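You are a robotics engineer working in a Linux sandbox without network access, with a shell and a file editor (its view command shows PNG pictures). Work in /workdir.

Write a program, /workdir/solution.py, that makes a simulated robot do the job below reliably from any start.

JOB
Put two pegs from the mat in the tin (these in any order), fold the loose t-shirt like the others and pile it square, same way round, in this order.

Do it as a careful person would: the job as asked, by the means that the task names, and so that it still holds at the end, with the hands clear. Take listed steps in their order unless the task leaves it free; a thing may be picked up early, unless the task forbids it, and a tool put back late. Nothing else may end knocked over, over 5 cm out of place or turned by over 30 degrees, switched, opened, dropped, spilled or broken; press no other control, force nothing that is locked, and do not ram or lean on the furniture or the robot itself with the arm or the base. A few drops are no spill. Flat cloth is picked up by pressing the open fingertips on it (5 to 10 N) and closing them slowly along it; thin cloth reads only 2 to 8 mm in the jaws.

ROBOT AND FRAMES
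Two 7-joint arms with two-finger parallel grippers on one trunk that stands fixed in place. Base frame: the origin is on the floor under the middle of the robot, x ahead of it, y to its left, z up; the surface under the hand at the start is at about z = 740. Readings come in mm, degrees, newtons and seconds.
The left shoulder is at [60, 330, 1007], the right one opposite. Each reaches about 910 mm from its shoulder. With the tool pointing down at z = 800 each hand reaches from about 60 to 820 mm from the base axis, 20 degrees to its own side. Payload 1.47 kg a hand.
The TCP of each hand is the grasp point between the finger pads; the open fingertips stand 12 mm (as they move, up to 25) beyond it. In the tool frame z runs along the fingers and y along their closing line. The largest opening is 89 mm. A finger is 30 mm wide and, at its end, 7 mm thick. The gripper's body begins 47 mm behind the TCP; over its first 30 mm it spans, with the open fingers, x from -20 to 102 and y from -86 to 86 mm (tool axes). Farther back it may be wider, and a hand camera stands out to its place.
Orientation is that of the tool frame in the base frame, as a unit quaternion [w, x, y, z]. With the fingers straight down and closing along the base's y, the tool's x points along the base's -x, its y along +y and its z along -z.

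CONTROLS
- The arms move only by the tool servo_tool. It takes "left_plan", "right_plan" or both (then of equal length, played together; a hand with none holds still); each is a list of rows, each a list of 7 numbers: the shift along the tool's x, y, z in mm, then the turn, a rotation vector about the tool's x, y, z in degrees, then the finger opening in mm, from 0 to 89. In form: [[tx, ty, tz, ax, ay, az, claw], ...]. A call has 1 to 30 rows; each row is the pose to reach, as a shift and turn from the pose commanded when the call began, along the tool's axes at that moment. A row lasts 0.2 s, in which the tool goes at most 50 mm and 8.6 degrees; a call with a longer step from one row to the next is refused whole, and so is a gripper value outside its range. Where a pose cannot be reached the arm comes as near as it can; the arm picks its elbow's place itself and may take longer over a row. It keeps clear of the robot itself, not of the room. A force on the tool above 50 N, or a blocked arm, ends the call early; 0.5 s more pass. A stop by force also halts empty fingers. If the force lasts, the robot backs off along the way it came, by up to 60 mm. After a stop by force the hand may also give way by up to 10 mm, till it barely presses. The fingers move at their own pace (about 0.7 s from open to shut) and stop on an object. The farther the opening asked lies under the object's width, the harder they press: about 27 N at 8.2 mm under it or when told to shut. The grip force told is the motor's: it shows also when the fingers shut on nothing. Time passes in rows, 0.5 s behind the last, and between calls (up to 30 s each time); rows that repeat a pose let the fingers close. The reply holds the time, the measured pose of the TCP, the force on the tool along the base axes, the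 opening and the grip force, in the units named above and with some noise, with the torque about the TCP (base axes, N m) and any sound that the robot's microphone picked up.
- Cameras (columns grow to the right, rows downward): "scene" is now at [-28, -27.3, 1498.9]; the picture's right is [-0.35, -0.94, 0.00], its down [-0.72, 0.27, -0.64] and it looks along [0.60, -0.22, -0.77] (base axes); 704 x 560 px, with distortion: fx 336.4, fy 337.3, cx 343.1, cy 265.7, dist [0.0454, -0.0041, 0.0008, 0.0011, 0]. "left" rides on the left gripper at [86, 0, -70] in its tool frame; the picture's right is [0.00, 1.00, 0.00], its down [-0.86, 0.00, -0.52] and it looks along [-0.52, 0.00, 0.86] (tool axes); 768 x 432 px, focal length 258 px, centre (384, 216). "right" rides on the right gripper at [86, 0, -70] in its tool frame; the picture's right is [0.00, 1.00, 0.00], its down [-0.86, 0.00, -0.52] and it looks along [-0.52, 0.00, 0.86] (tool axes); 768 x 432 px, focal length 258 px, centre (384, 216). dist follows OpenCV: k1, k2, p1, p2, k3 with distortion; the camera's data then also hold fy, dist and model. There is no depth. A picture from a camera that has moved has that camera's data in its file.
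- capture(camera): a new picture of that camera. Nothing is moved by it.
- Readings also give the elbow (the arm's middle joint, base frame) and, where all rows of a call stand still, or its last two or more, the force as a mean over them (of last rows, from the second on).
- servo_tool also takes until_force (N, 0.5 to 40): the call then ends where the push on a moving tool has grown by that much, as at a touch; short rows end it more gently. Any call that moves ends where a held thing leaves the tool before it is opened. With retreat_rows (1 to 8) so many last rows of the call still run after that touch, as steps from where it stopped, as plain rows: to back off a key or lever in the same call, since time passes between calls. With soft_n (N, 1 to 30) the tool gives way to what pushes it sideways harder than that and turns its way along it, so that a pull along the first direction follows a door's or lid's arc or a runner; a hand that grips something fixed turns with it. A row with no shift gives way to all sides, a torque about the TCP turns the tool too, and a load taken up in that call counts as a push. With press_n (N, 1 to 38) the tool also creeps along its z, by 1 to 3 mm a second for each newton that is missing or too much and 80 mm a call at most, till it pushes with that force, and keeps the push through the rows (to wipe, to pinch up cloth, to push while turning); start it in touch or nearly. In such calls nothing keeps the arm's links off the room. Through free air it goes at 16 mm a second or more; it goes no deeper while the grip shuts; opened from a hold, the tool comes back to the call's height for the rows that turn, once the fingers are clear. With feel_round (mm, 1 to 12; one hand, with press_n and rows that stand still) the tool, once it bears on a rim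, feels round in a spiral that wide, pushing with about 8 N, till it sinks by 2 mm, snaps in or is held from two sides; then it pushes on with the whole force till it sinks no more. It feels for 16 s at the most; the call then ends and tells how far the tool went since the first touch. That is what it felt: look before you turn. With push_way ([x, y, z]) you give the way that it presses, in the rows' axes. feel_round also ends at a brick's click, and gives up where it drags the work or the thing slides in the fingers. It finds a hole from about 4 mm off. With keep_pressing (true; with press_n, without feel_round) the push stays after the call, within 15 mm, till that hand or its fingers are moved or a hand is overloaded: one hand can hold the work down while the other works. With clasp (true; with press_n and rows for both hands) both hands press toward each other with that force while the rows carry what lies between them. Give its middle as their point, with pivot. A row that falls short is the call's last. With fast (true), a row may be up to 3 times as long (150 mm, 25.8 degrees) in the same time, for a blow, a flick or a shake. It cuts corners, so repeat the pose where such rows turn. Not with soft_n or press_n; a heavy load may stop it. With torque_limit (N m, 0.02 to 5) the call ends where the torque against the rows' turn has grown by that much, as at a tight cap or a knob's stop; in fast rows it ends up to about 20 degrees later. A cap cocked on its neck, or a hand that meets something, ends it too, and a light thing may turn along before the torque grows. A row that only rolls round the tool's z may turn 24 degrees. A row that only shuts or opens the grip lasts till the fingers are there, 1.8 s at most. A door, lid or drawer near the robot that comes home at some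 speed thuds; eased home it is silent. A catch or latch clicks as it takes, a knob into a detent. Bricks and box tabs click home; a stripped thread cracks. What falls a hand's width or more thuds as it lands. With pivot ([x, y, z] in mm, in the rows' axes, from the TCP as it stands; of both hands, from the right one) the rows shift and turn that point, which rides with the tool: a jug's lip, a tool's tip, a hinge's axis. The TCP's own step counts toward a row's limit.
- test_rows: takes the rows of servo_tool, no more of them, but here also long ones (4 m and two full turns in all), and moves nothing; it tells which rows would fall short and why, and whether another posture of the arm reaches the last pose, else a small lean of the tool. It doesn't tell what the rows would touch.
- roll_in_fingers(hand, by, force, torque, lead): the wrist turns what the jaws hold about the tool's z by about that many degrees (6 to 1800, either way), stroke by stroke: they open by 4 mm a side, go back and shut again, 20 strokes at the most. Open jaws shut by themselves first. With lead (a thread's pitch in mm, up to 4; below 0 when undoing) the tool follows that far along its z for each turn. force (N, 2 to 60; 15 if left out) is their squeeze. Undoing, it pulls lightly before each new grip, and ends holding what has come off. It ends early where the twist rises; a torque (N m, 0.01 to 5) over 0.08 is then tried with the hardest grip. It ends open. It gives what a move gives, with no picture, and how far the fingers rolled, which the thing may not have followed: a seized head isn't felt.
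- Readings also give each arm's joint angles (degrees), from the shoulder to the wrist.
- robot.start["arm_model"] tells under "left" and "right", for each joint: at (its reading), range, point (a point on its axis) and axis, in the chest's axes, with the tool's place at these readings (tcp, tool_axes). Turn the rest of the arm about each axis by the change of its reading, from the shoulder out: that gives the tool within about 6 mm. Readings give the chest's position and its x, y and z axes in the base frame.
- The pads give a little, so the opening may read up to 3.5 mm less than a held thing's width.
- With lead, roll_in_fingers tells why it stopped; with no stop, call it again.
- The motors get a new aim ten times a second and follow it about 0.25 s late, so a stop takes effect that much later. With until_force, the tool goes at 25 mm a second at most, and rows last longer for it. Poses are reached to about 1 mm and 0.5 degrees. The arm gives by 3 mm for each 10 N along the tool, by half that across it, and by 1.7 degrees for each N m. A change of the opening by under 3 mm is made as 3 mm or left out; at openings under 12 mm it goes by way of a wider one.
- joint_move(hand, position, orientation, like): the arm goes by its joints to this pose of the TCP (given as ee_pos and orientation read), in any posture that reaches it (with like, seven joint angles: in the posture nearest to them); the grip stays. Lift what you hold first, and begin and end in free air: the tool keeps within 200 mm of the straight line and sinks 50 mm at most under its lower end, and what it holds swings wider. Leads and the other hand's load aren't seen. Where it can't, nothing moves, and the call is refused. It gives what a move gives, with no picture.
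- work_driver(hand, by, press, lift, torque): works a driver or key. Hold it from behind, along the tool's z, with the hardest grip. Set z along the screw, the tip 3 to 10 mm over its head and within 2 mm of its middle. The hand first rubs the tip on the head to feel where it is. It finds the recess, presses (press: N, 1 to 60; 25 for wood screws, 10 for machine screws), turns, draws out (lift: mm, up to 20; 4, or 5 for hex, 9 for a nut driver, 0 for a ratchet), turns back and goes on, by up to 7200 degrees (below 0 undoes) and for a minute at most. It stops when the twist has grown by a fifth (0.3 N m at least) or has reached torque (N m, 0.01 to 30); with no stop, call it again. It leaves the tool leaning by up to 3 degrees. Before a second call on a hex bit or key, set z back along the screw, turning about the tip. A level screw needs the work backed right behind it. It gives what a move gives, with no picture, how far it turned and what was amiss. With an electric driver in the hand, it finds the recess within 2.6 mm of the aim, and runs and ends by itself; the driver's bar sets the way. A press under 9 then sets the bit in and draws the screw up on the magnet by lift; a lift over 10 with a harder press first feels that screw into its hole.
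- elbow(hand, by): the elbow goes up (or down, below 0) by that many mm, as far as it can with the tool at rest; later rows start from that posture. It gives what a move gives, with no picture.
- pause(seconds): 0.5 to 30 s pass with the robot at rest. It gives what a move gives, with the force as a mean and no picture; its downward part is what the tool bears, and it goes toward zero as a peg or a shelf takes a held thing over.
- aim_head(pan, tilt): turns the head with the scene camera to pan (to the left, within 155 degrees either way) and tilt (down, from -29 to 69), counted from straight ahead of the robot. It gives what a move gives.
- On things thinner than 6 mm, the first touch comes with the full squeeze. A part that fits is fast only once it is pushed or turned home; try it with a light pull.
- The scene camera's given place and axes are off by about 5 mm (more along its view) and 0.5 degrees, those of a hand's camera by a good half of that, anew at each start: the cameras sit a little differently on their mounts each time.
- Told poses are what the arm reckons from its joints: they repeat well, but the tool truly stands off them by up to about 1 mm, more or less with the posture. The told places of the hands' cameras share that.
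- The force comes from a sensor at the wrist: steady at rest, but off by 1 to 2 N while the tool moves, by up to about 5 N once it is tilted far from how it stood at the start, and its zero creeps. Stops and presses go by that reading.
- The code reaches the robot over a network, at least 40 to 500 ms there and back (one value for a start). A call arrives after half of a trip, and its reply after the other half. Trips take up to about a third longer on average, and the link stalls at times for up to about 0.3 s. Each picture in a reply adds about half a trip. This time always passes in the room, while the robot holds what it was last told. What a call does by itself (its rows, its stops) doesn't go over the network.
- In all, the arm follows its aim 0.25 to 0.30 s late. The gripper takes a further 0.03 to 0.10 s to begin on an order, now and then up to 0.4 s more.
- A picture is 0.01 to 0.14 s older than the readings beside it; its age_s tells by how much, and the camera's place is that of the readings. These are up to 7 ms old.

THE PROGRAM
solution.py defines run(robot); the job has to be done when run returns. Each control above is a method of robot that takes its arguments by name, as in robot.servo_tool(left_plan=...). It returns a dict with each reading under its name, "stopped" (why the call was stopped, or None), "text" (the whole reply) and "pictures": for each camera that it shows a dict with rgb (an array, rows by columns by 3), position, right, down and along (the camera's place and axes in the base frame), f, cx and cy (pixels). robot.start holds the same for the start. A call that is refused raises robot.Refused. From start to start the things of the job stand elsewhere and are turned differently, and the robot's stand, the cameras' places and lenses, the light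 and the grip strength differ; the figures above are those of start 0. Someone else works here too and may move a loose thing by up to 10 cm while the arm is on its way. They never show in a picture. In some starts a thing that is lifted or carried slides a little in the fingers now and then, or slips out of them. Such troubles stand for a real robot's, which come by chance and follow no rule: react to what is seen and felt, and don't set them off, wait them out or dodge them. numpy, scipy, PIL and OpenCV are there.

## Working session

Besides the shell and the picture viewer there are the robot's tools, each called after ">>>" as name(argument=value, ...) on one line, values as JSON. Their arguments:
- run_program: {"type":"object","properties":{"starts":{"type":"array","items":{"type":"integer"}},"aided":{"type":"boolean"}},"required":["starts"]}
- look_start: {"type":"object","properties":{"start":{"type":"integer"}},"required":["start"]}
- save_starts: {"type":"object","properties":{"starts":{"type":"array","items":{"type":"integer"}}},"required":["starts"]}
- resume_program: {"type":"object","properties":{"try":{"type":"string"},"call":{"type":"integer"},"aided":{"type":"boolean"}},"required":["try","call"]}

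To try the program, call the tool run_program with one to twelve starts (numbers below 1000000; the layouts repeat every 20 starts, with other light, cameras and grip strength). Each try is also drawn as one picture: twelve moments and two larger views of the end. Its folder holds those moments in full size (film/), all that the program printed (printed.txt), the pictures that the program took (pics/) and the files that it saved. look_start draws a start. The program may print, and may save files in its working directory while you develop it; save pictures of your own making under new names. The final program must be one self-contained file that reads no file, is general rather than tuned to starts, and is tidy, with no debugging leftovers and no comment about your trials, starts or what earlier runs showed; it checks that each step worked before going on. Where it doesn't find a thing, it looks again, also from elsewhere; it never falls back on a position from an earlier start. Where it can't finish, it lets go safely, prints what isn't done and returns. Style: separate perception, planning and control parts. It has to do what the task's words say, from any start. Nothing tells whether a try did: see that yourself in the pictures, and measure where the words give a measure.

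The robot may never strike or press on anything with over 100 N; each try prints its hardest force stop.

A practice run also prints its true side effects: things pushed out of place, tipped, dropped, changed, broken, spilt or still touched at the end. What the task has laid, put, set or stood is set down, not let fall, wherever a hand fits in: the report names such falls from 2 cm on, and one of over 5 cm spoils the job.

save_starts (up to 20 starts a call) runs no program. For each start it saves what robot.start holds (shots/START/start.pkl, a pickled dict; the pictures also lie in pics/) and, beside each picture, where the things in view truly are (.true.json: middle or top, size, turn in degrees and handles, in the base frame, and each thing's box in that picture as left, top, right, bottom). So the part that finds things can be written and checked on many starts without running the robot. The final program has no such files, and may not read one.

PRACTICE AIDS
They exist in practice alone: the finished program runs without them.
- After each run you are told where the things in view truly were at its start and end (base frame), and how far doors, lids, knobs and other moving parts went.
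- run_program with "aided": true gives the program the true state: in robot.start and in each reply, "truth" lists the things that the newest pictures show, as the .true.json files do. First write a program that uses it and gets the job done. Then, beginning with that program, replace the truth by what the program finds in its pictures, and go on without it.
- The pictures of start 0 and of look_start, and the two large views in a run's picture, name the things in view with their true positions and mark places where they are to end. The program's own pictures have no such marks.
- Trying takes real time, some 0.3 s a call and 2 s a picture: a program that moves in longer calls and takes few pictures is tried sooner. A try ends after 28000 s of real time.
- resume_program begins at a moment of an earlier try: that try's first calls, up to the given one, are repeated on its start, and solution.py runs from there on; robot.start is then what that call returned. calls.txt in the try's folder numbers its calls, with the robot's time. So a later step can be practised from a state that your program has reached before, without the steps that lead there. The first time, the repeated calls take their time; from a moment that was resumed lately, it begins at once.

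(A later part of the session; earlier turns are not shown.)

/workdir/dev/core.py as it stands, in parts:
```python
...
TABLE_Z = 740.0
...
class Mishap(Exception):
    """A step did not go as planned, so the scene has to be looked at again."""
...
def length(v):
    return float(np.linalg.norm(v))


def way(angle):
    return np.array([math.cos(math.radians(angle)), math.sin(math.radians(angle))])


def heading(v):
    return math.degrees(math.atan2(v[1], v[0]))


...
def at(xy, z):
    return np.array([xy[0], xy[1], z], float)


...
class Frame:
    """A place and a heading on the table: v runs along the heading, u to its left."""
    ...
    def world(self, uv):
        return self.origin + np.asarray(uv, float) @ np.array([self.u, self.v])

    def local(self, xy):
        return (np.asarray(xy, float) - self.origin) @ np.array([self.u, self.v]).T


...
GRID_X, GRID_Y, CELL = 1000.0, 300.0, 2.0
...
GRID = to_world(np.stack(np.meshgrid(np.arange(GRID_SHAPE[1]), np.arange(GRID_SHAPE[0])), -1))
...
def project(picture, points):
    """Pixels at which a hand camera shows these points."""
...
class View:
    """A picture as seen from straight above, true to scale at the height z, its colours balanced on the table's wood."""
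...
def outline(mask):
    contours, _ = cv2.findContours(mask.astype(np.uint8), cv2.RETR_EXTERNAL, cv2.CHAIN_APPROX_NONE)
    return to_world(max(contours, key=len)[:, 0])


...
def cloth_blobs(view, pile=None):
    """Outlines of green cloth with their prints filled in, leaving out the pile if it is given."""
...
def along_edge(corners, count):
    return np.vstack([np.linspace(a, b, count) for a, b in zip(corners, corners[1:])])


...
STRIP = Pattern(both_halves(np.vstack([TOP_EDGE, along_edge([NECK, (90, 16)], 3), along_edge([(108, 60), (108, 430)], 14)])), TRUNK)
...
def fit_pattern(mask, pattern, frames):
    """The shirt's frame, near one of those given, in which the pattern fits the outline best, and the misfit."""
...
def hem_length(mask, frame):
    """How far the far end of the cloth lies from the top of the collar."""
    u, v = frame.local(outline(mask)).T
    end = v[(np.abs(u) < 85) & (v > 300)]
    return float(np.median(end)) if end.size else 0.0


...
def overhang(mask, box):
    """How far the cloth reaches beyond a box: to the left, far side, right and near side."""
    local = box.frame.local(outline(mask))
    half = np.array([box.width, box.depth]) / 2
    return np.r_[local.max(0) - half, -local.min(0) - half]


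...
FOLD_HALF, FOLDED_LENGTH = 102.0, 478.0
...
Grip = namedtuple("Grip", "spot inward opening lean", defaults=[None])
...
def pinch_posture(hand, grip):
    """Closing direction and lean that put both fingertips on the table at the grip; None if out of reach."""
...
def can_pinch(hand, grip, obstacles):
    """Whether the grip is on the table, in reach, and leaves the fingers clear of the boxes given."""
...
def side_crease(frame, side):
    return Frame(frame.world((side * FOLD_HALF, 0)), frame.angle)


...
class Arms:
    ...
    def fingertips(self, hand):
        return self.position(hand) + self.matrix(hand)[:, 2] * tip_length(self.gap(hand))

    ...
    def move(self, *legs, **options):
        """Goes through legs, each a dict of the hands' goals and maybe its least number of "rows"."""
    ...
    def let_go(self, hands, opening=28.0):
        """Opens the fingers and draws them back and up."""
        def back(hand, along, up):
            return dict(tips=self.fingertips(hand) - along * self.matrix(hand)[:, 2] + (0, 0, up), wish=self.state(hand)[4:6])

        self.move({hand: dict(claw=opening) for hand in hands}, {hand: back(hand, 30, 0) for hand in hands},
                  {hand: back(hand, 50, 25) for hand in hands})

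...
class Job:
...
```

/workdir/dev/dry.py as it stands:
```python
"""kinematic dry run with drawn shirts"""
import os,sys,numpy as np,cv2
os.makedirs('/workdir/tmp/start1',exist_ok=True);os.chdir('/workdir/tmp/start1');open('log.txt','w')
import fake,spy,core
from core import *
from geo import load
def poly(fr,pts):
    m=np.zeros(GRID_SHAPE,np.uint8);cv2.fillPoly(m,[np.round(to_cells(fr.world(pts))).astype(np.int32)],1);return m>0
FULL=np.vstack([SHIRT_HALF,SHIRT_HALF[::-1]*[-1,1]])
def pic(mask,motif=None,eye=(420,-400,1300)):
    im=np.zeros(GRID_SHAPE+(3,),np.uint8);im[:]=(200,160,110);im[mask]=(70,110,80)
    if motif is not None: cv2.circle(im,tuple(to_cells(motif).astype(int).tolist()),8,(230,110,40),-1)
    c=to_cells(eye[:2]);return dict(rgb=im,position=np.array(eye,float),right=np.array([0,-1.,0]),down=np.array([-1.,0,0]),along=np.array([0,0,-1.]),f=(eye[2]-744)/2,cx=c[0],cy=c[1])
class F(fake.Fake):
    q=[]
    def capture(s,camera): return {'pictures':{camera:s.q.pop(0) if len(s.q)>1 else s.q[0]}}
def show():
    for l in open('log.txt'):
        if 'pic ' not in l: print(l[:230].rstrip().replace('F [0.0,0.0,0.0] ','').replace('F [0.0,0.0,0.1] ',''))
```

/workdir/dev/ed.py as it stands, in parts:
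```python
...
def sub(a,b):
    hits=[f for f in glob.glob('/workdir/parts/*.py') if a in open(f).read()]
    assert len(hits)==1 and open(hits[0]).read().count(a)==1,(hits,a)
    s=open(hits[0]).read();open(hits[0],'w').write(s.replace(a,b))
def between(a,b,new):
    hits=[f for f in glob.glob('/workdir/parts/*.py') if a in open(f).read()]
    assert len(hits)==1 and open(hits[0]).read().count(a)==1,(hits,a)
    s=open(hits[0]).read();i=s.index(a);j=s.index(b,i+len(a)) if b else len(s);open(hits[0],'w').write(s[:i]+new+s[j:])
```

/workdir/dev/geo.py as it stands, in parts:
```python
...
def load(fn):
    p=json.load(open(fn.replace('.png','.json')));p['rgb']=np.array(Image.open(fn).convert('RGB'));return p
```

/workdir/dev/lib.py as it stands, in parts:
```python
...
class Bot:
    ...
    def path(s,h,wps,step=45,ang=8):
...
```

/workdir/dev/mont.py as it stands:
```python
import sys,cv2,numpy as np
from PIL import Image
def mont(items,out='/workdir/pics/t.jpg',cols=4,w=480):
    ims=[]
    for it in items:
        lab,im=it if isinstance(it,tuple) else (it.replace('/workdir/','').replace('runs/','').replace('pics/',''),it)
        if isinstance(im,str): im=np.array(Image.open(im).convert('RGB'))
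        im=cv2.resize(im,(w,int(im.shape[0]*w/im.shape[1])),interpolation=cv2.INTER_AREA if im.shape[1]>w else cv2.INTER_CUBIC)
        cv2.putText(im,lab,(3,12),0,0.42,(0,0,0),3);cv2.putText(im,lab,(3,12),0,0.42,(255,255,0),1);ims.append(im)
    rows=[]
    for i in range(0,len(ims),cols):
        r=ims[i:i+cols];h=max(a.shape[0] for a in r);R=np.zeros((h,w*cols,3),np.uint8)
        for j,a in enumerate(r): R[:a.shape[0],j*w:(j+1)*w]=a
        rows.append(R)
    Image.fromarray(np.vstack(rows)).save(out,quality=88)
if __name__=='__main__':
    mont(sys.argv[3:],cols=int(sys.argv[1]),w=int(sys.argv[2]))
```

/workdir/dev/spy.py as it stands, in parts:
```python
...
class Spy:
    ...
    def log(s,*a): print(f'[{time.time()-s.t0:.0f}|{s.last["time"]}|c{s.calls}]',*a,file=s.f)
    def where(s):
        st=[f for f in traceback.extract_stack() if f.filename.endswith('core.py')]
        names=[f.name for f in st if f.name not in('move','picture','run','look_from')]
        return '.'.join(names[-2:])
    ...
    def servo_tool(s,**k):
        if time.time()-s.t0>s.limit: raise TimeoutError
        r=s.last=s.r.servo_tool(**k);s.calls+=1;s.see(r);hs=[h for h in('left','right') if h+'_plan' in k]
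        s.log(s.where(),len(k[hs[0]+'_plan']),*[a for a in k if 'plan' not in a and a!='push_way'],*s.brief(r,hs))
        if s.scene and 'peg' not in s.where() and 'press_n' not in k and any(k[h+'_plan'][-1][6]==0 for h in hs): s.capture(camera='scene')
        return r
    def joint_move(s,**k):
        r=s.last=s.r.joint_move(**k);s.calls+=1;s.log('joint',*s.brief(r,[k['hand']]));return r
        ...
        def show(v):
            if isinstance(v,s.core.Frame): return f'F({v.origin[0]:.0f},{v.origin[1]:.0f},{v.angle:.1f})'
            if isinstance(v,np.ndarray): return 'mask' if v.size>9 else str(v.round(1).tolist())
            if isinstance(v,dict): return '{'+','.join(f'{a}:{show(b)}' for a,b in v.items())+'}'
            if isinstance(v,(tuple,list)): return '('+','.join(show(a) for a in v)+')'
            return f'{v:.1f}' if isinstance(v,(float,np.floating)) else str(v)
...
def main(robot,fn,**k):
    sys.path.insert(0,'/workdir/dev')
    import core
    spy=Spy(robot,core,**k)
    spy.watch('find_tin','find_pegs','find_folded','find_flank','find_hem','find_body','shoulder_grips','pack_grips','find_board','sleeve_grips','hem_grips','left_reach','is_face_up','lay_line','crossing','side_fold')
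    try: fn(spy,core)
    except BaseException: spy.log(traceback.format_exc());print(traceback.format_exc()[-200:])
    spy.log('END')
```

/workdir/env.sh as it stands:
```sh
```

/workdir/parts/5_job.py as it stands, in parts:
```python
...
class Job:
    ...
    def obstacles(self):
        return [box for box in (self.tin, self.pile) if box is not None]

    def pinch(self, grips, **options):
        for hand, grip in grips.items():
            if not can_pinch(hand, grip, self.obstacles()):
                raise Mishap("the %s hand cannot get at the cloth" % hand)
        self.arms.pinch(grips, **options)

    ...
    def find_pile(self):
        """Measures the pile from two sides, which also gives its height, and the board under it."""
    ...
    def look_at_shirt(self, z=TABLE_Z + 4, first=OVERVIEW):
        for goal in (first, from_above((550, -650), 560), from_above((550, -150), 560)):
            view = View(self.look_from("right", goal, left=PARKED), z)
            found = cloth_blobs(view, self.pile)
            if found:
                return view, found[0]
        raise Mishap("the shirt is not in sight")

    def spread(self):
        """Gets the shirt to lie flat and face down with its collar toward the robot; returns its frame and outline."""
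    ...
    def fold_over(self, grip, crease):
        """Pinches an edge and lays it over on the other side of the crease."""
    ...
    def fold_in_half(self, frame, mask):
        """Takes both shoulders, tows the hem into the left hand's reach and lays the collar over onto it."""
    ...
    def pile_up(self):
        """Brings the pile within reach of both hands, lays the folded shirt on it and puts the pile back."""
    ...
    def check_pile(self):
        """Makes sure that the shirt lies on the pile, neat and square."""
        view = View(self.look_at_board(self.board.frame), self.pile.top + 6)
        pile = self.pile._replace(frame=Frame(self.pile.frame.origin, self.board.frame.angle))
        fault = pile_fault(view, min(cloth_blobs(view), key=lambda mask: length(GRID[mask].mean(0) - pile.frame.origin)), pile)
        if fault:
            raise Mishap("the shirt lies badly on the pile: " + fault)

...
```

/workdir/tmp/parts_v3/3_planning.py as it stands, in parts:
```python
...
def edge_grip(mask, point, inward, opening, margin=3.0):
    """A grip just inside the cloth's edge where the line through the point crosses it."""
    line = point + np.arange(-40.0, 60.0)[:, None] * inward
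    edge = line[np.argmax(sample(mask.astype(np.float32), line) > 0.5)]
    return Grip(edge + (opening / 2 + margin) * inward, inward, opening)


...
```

View /workdir/pics/t.jpg

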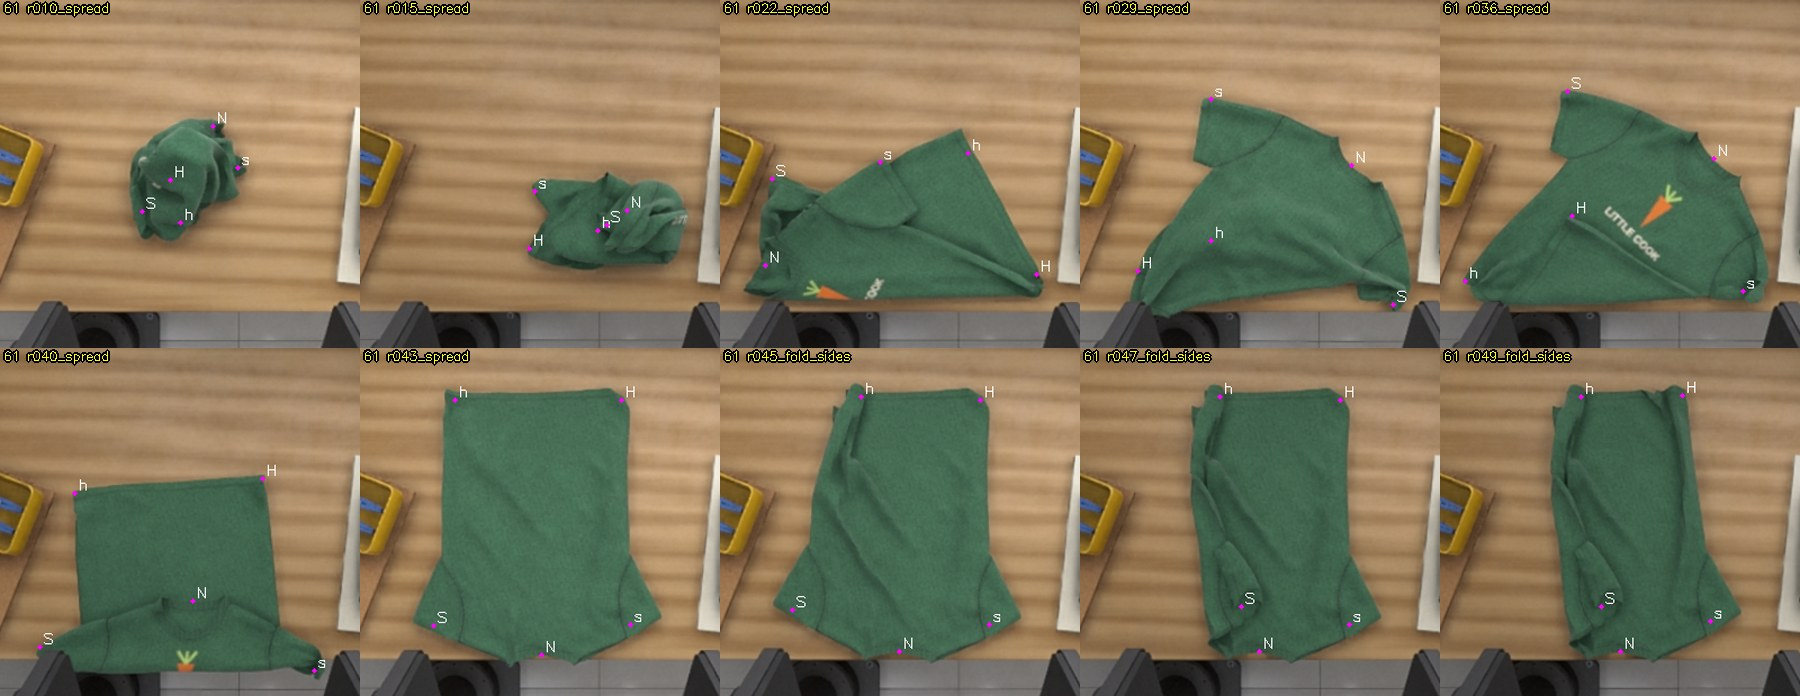

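```bash
cd /workdir; . ./env.sh; cp -r parts tmp/parts_v7; cat dev/ed.py; cat dev/build.sh; cat tmp/d2.py; cat dev/fake.py | head -80
```

```text
import glob
def sub(a,b):
    hits=[f for f in glob.glob('/workdir/parts/*.py') if a in open(f).read()]
    assert len(hits)==1 and open(hits[0]).read().count(a)==1,(hits,a)
    s=open(hits[0]).read();open(hits[0],'w').write(s.replace(a,b))
def between(a,b,new):
    hits=[f for f in glob.glob('/workdir/parts/*.py') if a in open(f).read()]
    assert len(hits)==1 and open(hits[0]).read().count(a)==1,(hits,a)
    s=open(hits[0]).read();i=s.index(a);j=s.index(b,i+len(a)) if b else len(s);open(hits[0],'w').write(s[:i]+new+s[j:])
cat /workdir/parts/[1-5]_*.py > /workdir/dev/core.py
from dry import *
import sys
def exp(sp,core):
    r=sp.r;job=core.Job(sp);job.get_ready();job.pile=Pile(Frame((561,-826),0),210,234,789);job.tin=Box(Frame((570,-30),0),122,122)
    job.board=Box(Frame((567,-823),ANG),250,310)
    fl=Frame((X,Y),1)
    a=FULL.copy();a[:,0]=np.minimum(a[:,0],107);b=a.copy();b[:,0]=np.maximum(b[:,0],-107)
    pack=lambda x,y:pic(poly(Frame((x,y),0),[(-107,0),(107,0),(107,244),(-107,244)]))
    core.pack_fault=lambda *a:None;job.square_up=lambda:None;r.q=[pic(poly(fl,FULL)),pic(poly(fl,FULL)),pic(poly(fl,a)),pic(poly(fl,a)),pic(poly(fl,b)),pack(440,Y),pack(650,-303)]
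    def lab(near):
        job.look_from("right", from_above(near.origin + (-30,0), 480), left=PARKED)
        old,new,pile=job.board.frame,near,job.pile.frame
        job.pile=job.pile._replace(frame=Frame(new.world(old.local(pile.origin)),0));job.board=job.board._replace(frame=near)
    job.look_at_board=lab
    flat=job.spread();job.fold_in_half(*job.fold_sides(*flat));job.pile_up()
X,Y,ANG=map(float,sys.argv[1:4])
spy.main(F(1),exp,scene=False);show()
import pickle,numpy as np,json,os,sys
from scipy.spatial.transform import Rotation as Rot
from lib import Arm
class Fake:
    """kinematic stand-in that only checks the rows"""
    class Refused(Exception): pass
    def __init__(s,n=0):
        s.start=pickle.load(open(f'/workdir/shots/{n}/start.pkl','rb'));s.start['truth']=json.load(open(f'/workdir/shots/{n}/pics/000_right.true.json'))['things']
        s.d=dict(s.start);s.A={h:Arm(s.start['arm_model'][h]) for h in('left','right')}
    def setp(s,h,p,R,q0=None):
        q,e=s.A[h].ik(p,R,np.array(s.d[h+'_joint angles'])*[1,1,.7,1,1,1,1] if q0 is None else q0,60)
        if e>3: s.d['text']+=f'\n{h} out of reach {e:.0f} at {p.round()}'
        x,y,z,w=Rot.from_matrix(R).as_quat();s.d[h+'_ee_pos']=list(p);s.d[h+'_orientation']=[w,x,y,z];s.d[h+'_joint angles']=list(q)
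    def servo_tool(s,left_plan=None,right_plan=None,**k):
        s.d=dict(s.d);s.d['text']='';sc=3 if k.get('fast') else 1
        for h,pl in(('left',left_plan),('right',right_plan)):
            if pl is None: continue
            assert 1<=len(pl)<=30
            w,x,y,z=s.d[h+'_orientation'];R=Rot.from_quat([x,y,z,w]).as_matrix();p=np.array(s.d[h+'_ee_pos']);pr=np.zeros(7)
            for r in np.array(pl):
                assert np.linalg.norm(r[:3]-pr[:3])<=50*sc,(r,pr)
                assert np.degrees((Rot.from_rotvec(r[3:6],degrees=True)*Rot.from_rotvec(pr[3:6],degrees=True).inv()).magnitude())<=8.6*sc,(r,pr)
                s.setp(h,p+R@r[:3],R@Rot.from_rotvec(r[3:6],degrees=True).as_matrix());pr=r
            s.d[h+'_finger_gap']=max(3,r[6])
        s.d['time']=round(s.d['time']+0.7+0.2*len(left_plan or right_plan),1);return s.d
    def joint_move(s,hand,position,orientation,like=None):
        s.d=dict(s.d);w,x,y,z=orientation;s.setp(hand,np.array(position),Rot.from_quat([x,y,z,w]).as_matrix(),like);return s.d
    def capture(s,camera): return s.start
```

```bash
cd /workdir; . ./env.sh; python3 - <<'E'
from ed import sub,between
# perception
sub('''def find_body(mask, hem):''','''def centred(mask, frame, rows):
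    """The frame moved and turned onto the line that halves the cloth at these distances from the collar."""
    u, v = frame.local(GRID[mask]).T
    cuts = [(row, u[np.abs(v - row) < CELL]) for row in rows]
    middles = [(row, (cut.min() + cut.max()) / 2) for row, cut in cuts if cut.size]
    if len(middles) < len(rows) / 2:
        return frame
    slope, shift = np.polyfit(*np.transpose(middles), 1)
    return Frame(frame.world((shift, 0)), frame.angle + math.degrees(slope))


def find_body(mask, hem):''')
sub('''    return frame if error < 5.5 and hem_length(mask, frame) > 435 else None
''','''    return centred(mask, frame, np.r_[20:45:4, 240:420:12]) if error < 5.5 and hem_length(mask, frame) > 435 else None


def find_strip(mask, near):
    """The frame of a shirt whose sides are turned in."""
    return centred(mask, fit_pattern(mask, STRIP, [near]).frame, np.r_[20:440:15])


def reach_out(mask, frame, side, along):
    """How far the cloth reaches to one side at that distance from the collar."""
    u, v = frame.local(outline(mask)).T
    return float(np.max(side * u[np.abs(v - along) < 12], initial=0))


def widest_place(mask, frame):
    """The side and the distance from the collar at which the cloth reaches out farthest, and how far."""
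    u, v = frame.local(outline(mask)).T
    farthest = np.abs(u).argmax()
    return np.sign(u[farthest]), float(np.clip(v[farthest], 40, v.max() - 20)), abs(u[farthest])
''')
sub("along_edge([(108, 60), (108, 430)], 14)","along_edge([(96, 60), (108, 240), (100, 430)], 7)")
# planning
between('def side_crease(frame, side):','def board_route','''def edge_grip(mask, frame, side, along, inset, obstacles):
    """A grip on a side with the outer finger beside the cloth: only if the very edge is held does the flap turn over."""
    edge = reach_out(mask, frame, side, along)
    grips = [Grip(frame.world((side * (edge - inset - more), along)), -side * frame.u, 26.0) for more in range(0, 60, 10)]
    return next((grip for grip in grips if can_pinch("right", grip, obstacles)), grips[0])


''')
sub("FOLD_HALF, FOLDED_LENGTH = 102.0, 478.0","FOLD_HALF, FOLDED_LENGTH = 101.0, 478.0")
between('    def fold_over(self, grip, crease):','    def slide_cloth','''    def fold_over(self, grip, frame, side, tug):
        """Pinches an edge and lays it over on the other side of the crease, at last with a tug toward the collar."""
        arms = self.arms
        self.pinch({"right": grip})
        u, v = frame.local(arms.fingertips("right")[:2])
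        reach = max(side * u - FOLD_HALF, 8.0)

        def over(share, z, lean, back=0.0):
            place = frame.world((u - side * 2 * reach * share, v - back))
            return {"right": dict(tips=at(place, TABLE_Z + z), wish=lean * side * frame.u), "rows": 2}

        arms.move(over(0.17, 10 + 0.35 * reach, 0), over(0.5, 12 + 0.55 * reach, 10),
                  over(0.85, 18 + 0.3 * reach, 25, 0.4 * tug), over(1.0, 20, 38, tug))
        arms.let_go(["right"], 22)

    def turn_in(self, mask, frame, side, along, tug):
        """Folds a side in at that distance from the collar and makes sure of it; returns the cloth's new outline."""
        for inset in (5, 8, 12, 18):
            try:
                self.fold_over(edge_grip(mask, frame, side, along, inset, self.obstacles() + [self.board]), frame, side, tug)
            except Mishap as mishap:
                print("Taking a side again:", mishap)
                self.arms.let_go(["right"])
            _, mask = self.look_at_shirt(TABLE_Z + 6)
            if reach_out(mask, frame, side, along) < FOLD_HALF + 24:
                return mask
        raise Mishap("a side does not fold over")

    def fold_sides(self, frame, mask):
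        """Turns in the ends of the hem, the sleeves, then whatever still stands out; returns the strip's frame and outline."""
        hem = hem_length(mask, frame)
        for side in (1, -1):
            mask = self.turn_in(mask, frame, side, hem - 36, 3)
            mask = self.turn_in(mask, frame, side, 150, 12)
        for repairs in range(4):
            frame = find_strip(mask, frame)
            side, along, reach = widest_place(mask, frame)
            if reach < FOLD_HALF + 19 + repairs:
                return frame, mask
            mask = self.turn_in(mask, frame, side, along, 0)
        raise Mishap("the sides do not stay folded")

''')
sub('''            _, mask = self.look_at_shirt(TABLE_Z + 6)
            frame = fit_pattern(mask, STRIP, [frame]).frame
        raise Mishap("the shoulders''','''            _, mask = self.look_at_shirt(TABLE_Z + 6)
            frame = find_strip(mask, frame)
        raise Mishap("the shoulders''')
# control: refusals become mishaps
sub('''    def picture(self, camera):''','''    def order(self, control, **arguments):
        try:
            self.reply = control(**arguments)
        except self.robot.Refused as refusal:
            raise Mishap("a move was refused: %s" % refusal) from refusal

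    def picture(self, camera):''')
sub("self.reply = self.robot.servo_tool(**plans, **options)","self.order(self.robot.servo_tool, **plans, **options)")
sub('''        self.reply = self.robot.joint_move(hand=hand, position=[float(v) for v in tcp],
                                           orientation=[float(v) for v in (w, x, y, z)], like=[float(v) for v in like])''',
'''        self.order(self.robot.joint_move, hand=hand, position=[float(v) for v in tcp],
                   orientation=[float(v) for v in (w, x, y, z)], like=[float(v) for v in like])''')
sub("with contextlib.suppress(self.robot.Refused):","with contextlib.suppress(Mishap):")
sub("with contextlib.suppress(arms.robot.Refused):","with contextlib.suppress(Mishap):")
E
sh dev/build.sh
cat > tmp/exp.py <<'E'
import numpy as np
def exp(spy,core):
    real=core.pack_fault
    def fault(view,mask,pack,pile):
        spy.log('  FAULT',real(view,mask,pack,pile),spy.show(pack),core.overhang(mask,pack).round())
    core.pack_fault=fault
    real2=core.pile_fault
    def fault2(view,mask,pile):
        spy.log('  PILE',real2(view,mask,pile),spy.show(pile),core.overhang(mask,pile).round(),spy.truth)
    core.pile_fault=fault2
    job=core.Job(spy)
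    job.find_pile()
    job.fold_in_half(*job.fold_sides(*job.spread()))
    job.pile_up()
    job.check_pile()
E
sed -i "s/'side_fold')/'find_strip','widest_place','edge_grip')/" dev/spy.py
cd tmp; python3 d2.py 290 -345 -20 | tail -5 | cut -c1-200
```

```text
[2|134.3|c90] touch.order 11 until_force r [316,-375,763] gap 89.0 q [-10,-12,0,172,1,19,170];
[2|139.8|c91] press.order 24 press_n r [410,-827,763] gap 89.0 q [-52,41,-4,94,5,44,145];
[2|141.1|c92] slide_board.order 3 r [402,-824,863] gap 89.0 q [-53,30,-3,93,3,56,145];
[2|144.2|c93] slide_board.order 12 fast l [400,90,1000] gap 89.0 q [36,-11,-1,124,0,68,-10]; r [499,-823,1116] gap 89.0 q [-66,23,13,71,21,68,-60];
[2|144.2|c94] END
```

```bash
cd /workdir; . ./env.sh; sed -i "s/('move','picture','run','look_from')/('move','picture','run','look_from','order')/" dev/spy.py; cd tmp; python3 d2.py 290 -345 -20 | grep -iE "reach|error|Trace|PRINT" | cut -c1-160 | head; python3 d2.py 290 -345 -20 | grep -E "edge_grip|find_strip|widest" | cut -c1-160
```

```text
[1|60.9|c43]   = left_reach 665.0
[0|1.3|c4]   = edge_grip ([740.3, -166.8],[0.0, -1.0],26.0,None)
[0|11.9|c11]   = edge_grip ([740.4, -169.8],[0.0, -1.0],26.0,None)
[0|22.5|c18]   = edge_grip ([436.8, -240.8],[0.0, -1.0],26.0,None)
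[1|32.7|c25]   = edge_grip ([746.5, -507.0],[-0.0, 1.0],26.0,None)
[1|43.3|c32]   = edge_grip ([440.5, -445.2],[-0.0, 1.0],26.0,None)
[1|53.5|c39]   = find_strip F(288,-345,0.0)
[1|53.5|c39]   = widest_place (-1.0,375.9,107.0)
```

>>> resume_program(try="018_start64", call=66, aided=true)

```text
start 64: the program ran to its end; ended at 336 s after 99 calls; force stops 0; side effects: none; picture: runs/021_start64/film.png
truly, at the start (base frame, mm): peg middle [388.0, -92.0, 756.0], turned -72.0 degrees; tin top [537.0, -11.0, 752.0], turned -61.0 degrees; peg middle [441.0, -64.0, 756.0], turned -47.0 degrees; green t-shirt middle [506.0, -385.0, 775.0], its own corners (two of the hem, then the upper outer ends) [[587.0, -390.0, 742.0], [511.0, -408.0, 741.0], [489.0, -287.0, 741.0], [567.0, -458.0, 743.0]], the middle of its top edge [415.0, -332.0, 741.0], 17% lying open; tin middle [537.0, -11.0, 768.0], turned -61.0 degrees; mat middle [476.0, -45.0, 744.0], turned -61.0 degrees
truly, at the end (base frame, mm): peg middle [552.0, -2.0, 760.0], turned -64.0 degrees; tin top [537.0, -16.0, 752.0], turned -63.0 degrees; peg middle [518.0, -20.0, 760.0], turned -64.0 degrees; green t-shirt middle [505.0, -741.0, 801.0], its own corners (two of the hem, then the upper outer ends) [[594.0, -658.0, 798.0], [626.0, -739.0, 803.0], [513.0, -747.0, 794.0], [486.0, -688.0, 795.0]], the middle of its top edge [612.0, -757.0, 805.0], 32% lying open; tin middle [537.0, -16.0, 768.0], turned -63.0 degrees; mat middle [474.0, -49.0, 744.0], turned -64.0 degrees; folded green t-shirt middle [514.0, -741.0, 779.0], turned -80.0 degrees; folded green t-shirt middle [525.0, -728.0, 758.0], turned -83.0 degrees; cream linen board middle [519.0, -737.0, 744.0],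 turned -82.0 degrees
```

```bash
cd /workdir; . ./env.sh; grep -E "find_strip|widest|FAULT|PILE|PRINT|Trace|Error|Mishap|lay_on" runs/021_start64/log.txt | sed 's/ q \[[^]]*\]//g' | cut -c1-420 | tail -18; ls runs/021_start64 | grep '^[rs].*png' | tr '\n' ' '; python3 tmp/v2.py 4 450 '021:64:r01[1-9]|r02'
```

```text
[354|197.3|c38]   = find_strip F(288,-321,-2.1)
[354|197.3|c38]   = widest_place (-1.0,294.0,114.0)
[509|225.8|c51]   FAULT it measures 232 by 233 mm (F(580,-326,-3.5),232.1,233.2) [ 3. 12.  5.  1.]
[561|237.9|c57]   FAULT it measures 231 by 234 mm (F(763,-331,-2.6),231.2,233.8) [ 3. 13.  5.  2.]
[595|259.6|c69]   FAULT None (F(763,-331,-2.9),231.0,233.9) [ 3. 11.  5.  2.]
[899|285.0|c74] pile_up.lay_on_pile 14 l [536,-231,984] gap 6.8 F [0.0,-1.1,0.4]; r [526,-436,985] gap 4.7 F [-0.4,1.5,-1.0]; 
[951|289.1|c76] pile_up.lay_on_pile 13 l [363,-227,823] gap 6.8 F [0.9,-1.4,1.5]; r [353,-438,822] gap 4.7 F [0.3,1.7,-0.4]; 
[989|291.6|c78] lay_on_pile.let_go 3 l [347,-208,888] gap 39.5 F [0.5,0.7,0.2]; r [335,-454,888] gap 39.5 F [-0.7,-0.4,-0.8]; 
[1131|335.3|c99]   PILE None (F(513,-740,8.7),205.2,227.1,785.3) [20. 27. 23.  5.] {'name': 'green t-shirt', 'centre': [505.0, -741.0, 801.0], 'corners': [[386.0, -650.0, 808.0], [428.0, -873.0, 804.0], [656.0, -794.0, 791.0], [604.0, -602.0, 781.0]], 'top_z': 833.0, 'own_corners': [[594.0, -658.0, 798.0], [626.0, -739.0, 803.0], [513.0, -747.0, 794.0], [486.0, -688.0, 795.0]], 'lies_open': 0.32, 'neck': [612.0, -757
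r001_find_pile.png r002_find_pile.png r003_spread.png r005_turn_in.png r007_turn_in.png r009_turn_in.png r011_turn_in.png r014_look_at_pack.png r015_look_at_pack.png r016_look_at_board.png r017_look_at_board.png r018_look_at_pack.png r021_look_at_board.png r022_look_at_board.png r023_look_at_board.png r024_look_at_board.png s004_fold_over.png s006_fold_over.png s008_fold_over.png s010_fold_over.png s012_fold_in_half.png s013_fold_in_half.png s019_lay_on_pile.png s020_lay_on_pile.png 
```

View /workdir/pics/t.jpg

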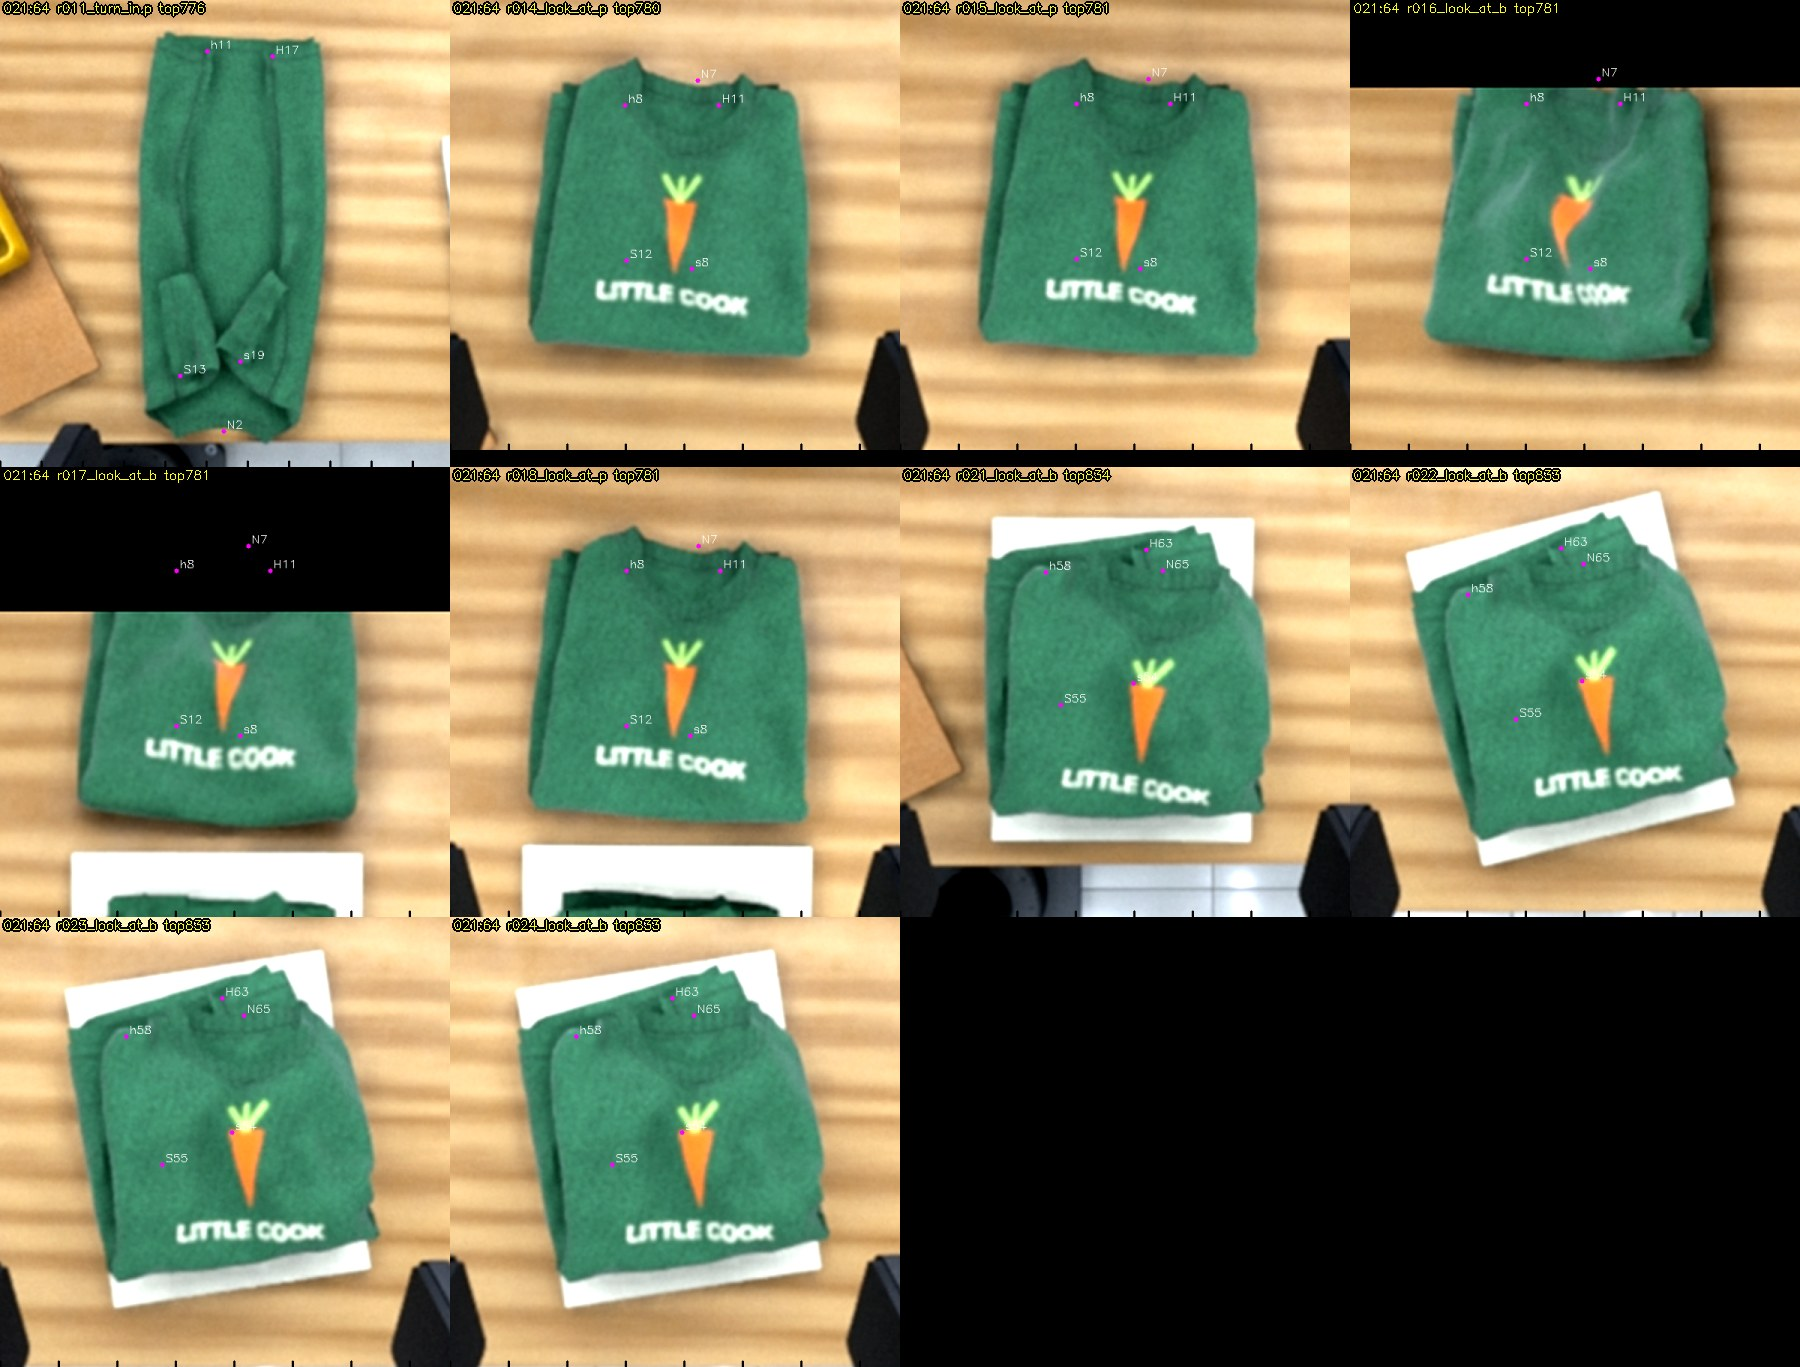

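```bash
cd /workdir; . ./env.sh; ls runs/021_start64/film; python3 - <<'E'
import sys;sys.path.insert(0,'/workdir/dev')
from mont import mont
from PIL import Image
import numpy as np,glob
d='/workdir/runs/021_start64/'
it=[]
for n in ['s012_fold_in_half','s013_fold_in_half','s019_lay_on_pile','s020_lay_on_pile']:
    im=np.array(Image.open(d+n+'.png'));it.append((n,im[120:400,240:520]))
im=np.array(Image.open(d+'film.png').convert('RGB'));print(im.shape)
mont(it,cols=4,w=450)
E
```

```text
00_132s.png
01_148s.png
02_161s.png
03_177s.png
04_191s.png
05_206s.png
06_212s.png
07_229s.png
08_257s.png
09_285s.png
10_309s.png
11_336s.png
(1000, 1280, 3)
```

View /workdir/pics/t.jpg

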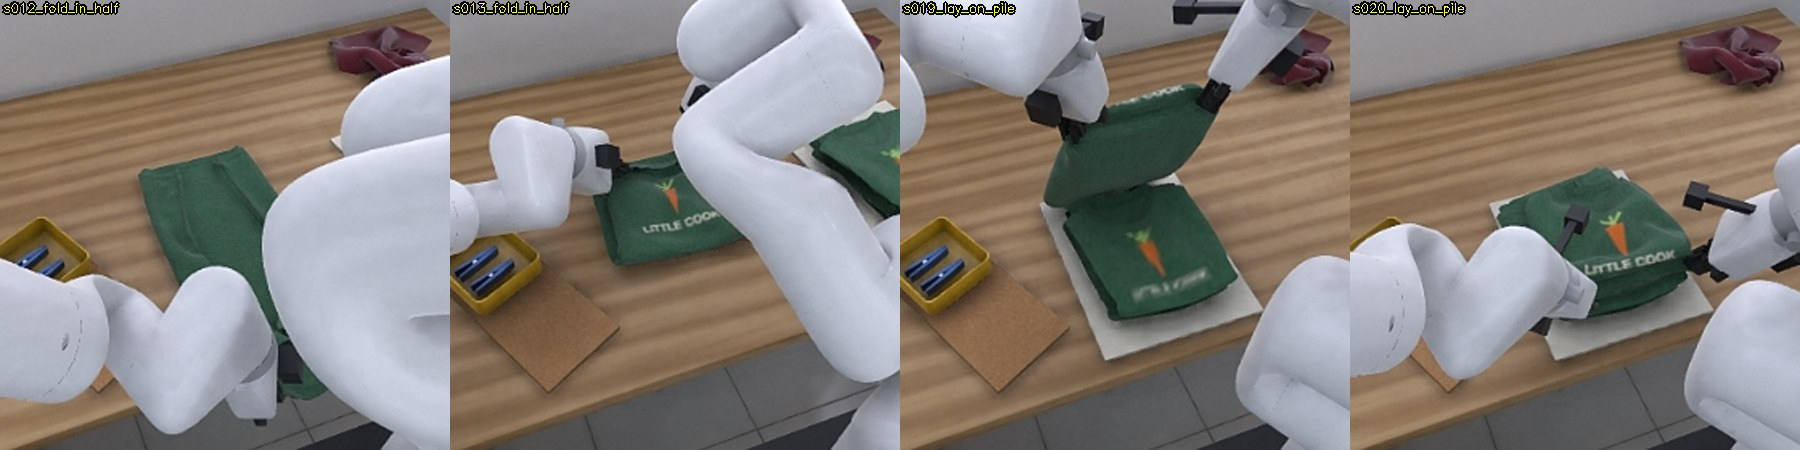

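View /workdir/runs/021_start64/film.png

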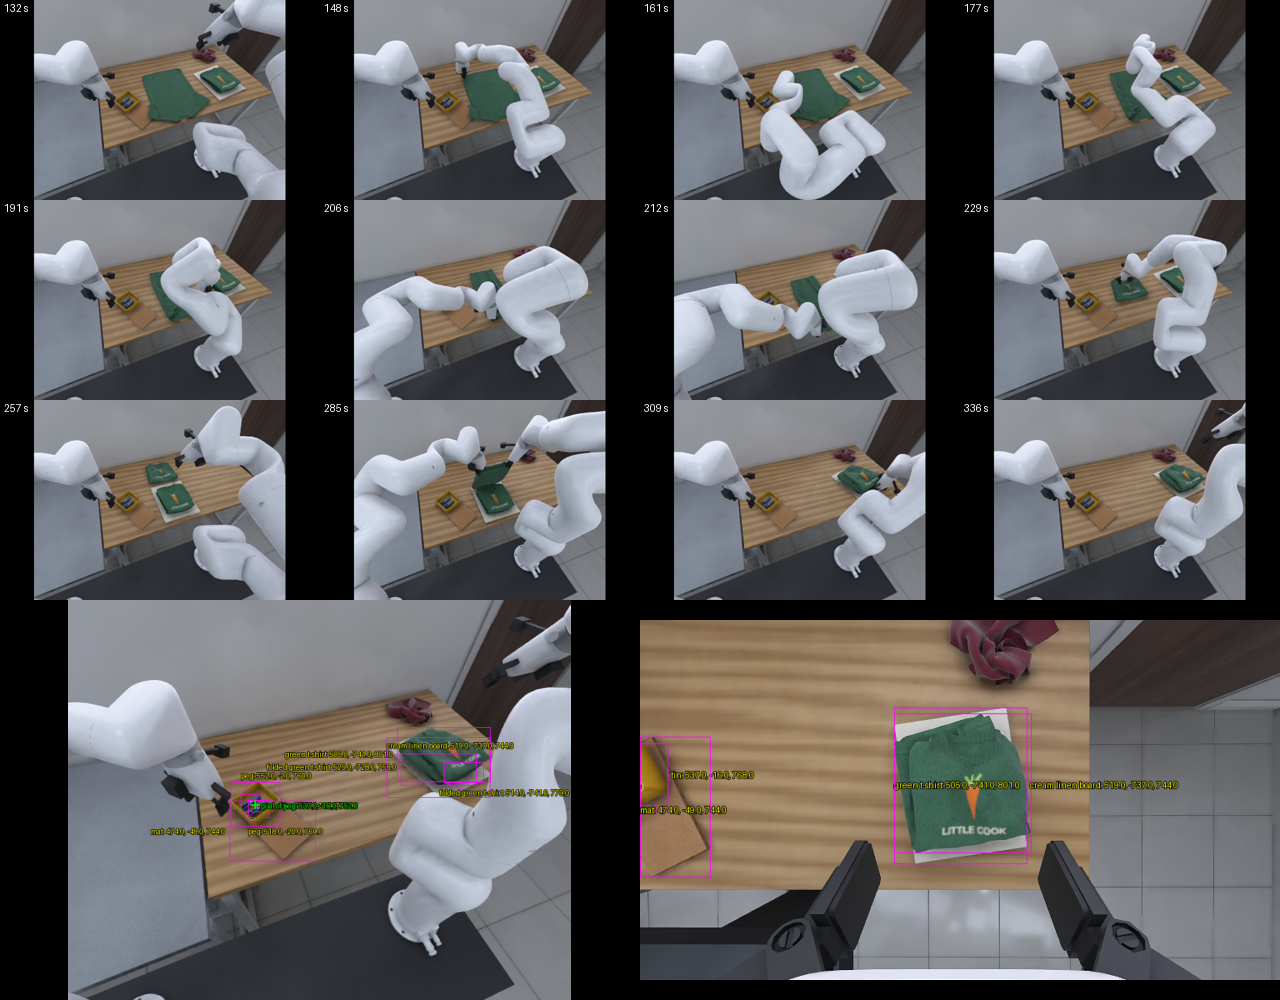

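```bash
cd /workdir; . ./env.sh; grep -H "pic r.*look_at_pack" runs/0{09,1}*/log.txt runs/021*/log.txt | awk '{print $1,$NF}' | sed 's/\/log.txt:[^ ]*//;s/runs\///' | sort -u | tr '\n' ';'; echo; cat > tmp/w.py <<'E'
"""half widths of strips: w.py run:start:pic x y angle"""
import sys,glob
sys.path.insert(0,'/workdir/dev')
from core import *
from geo import load
for a in sys.argv[1:]:
    run,s,n=a.split(':');p=load(glob.glob(f'/workdir/runs/{run}_start{s}/r{int(n):03d}_*.png')[0]);t=p['truth']
    m=min(cloth_blobs(View(p,748)),key=lambda m:length(GRID[m].mean(0)-t['centre'][:2]))
    f=find_strip(m,Frame(np.array(t['neck'][:2])-(11,0),heading(np.array(t['centre'][:2])-t['neck'][:2])))
    rows=[40,80,130,190,245,300,360,420,470]
    print(a,f.origin.round(),round(f.angle,1),rows);
    for side in(1,-1): print('   ',[round(reach_out(m,f,side,r)) for r in rows])
E
python3 tmp/w.py 020:64:11 021:64:11; python3 - <<'E'
import sys;sys.path.insert(0,'/workdir/dev')
from core import *
from geo import load
from mont import mont
import glob
it=[]
for n in (16,17):
    p=load(glob.glob(f'/workdir/runs/021_start64/r0{n}*.png')[0]);c=project(p,np.array([763,-331,750.])).astype(int)
    im=p['rgb'][max(c[1]-60,0):c[1]+70,max(c[0]-100,0):c[0]+100];it.append((str(n),np.clip(im*1.6,0,255).astype(np.uint8)))
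from PIL import Image
it.append(('end',np.array(Image.open('/workdir/runs/021_start64/film/11_336s.png').convert('RGB'))))
print(it[-1][1].shape)
mont(it,cols=3,w=600)
for pt in [(660,-240),(665,-215),(600,-240),(590,-240),(660,-180),(660,-140)]:
  for name,d in (('closing v',way(0)),('closing u',way(-90))):
    r=pinch_posture('left',Grip(np.array(pt,float),d,30));print(pt,name,r and (round(heading(r[0])),round(length(r[1]))),end='; ')
  print()
E
```

```text
016_start23 792.0;016_start23 806.0;017_start50 777.0;017_start56 796.0;017_start59 778.0;018_start64 780.0;018_start64 781.0;018_start67 780.0;018_start67 783.0;018_start67 784.0;018_start72 786.0;018_start72 787.0;021_start64 780.0;021_start64 781.0;
020:64:11 [ 288. -325.] -1.7 [40, 80, 130, 190, 245, 300, 360, 420, 470]
    [95, 98, 100, 103, 109, 109, 108, 106, 99]
    [89, 98, 103, 109, 110, 108, 106, 103, 99]
021:64:11 [ 288. -322.] -2.0 [40, 80, 130, 190, 245, 300, 360, 420, 470]
    [96, 101, 103, 107, 111, 113, 113, 107, 101]
    [94, 99, 105, 111, 113, 114, 110, 106, 102]
(400, 640, 3)
(660, -240) closing v (30, 42); (660, -240) closing u (-110, 45); 
(665, -215) closing v (30, 36); (665, -215) closing u (-100, 42); 
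(600, -240) closing v (10, 30); (600, -240) closing u (-100, 30); 
(590, -240) closing v (10, 27); (590, -240) closing u (-110, 24); 
(660, -180) closing v (10, 33); (660, -180) closing u (-100, 30); 
(660, -140) closing v (10, 24); (660, -140) closing u (-90, 24); 
```

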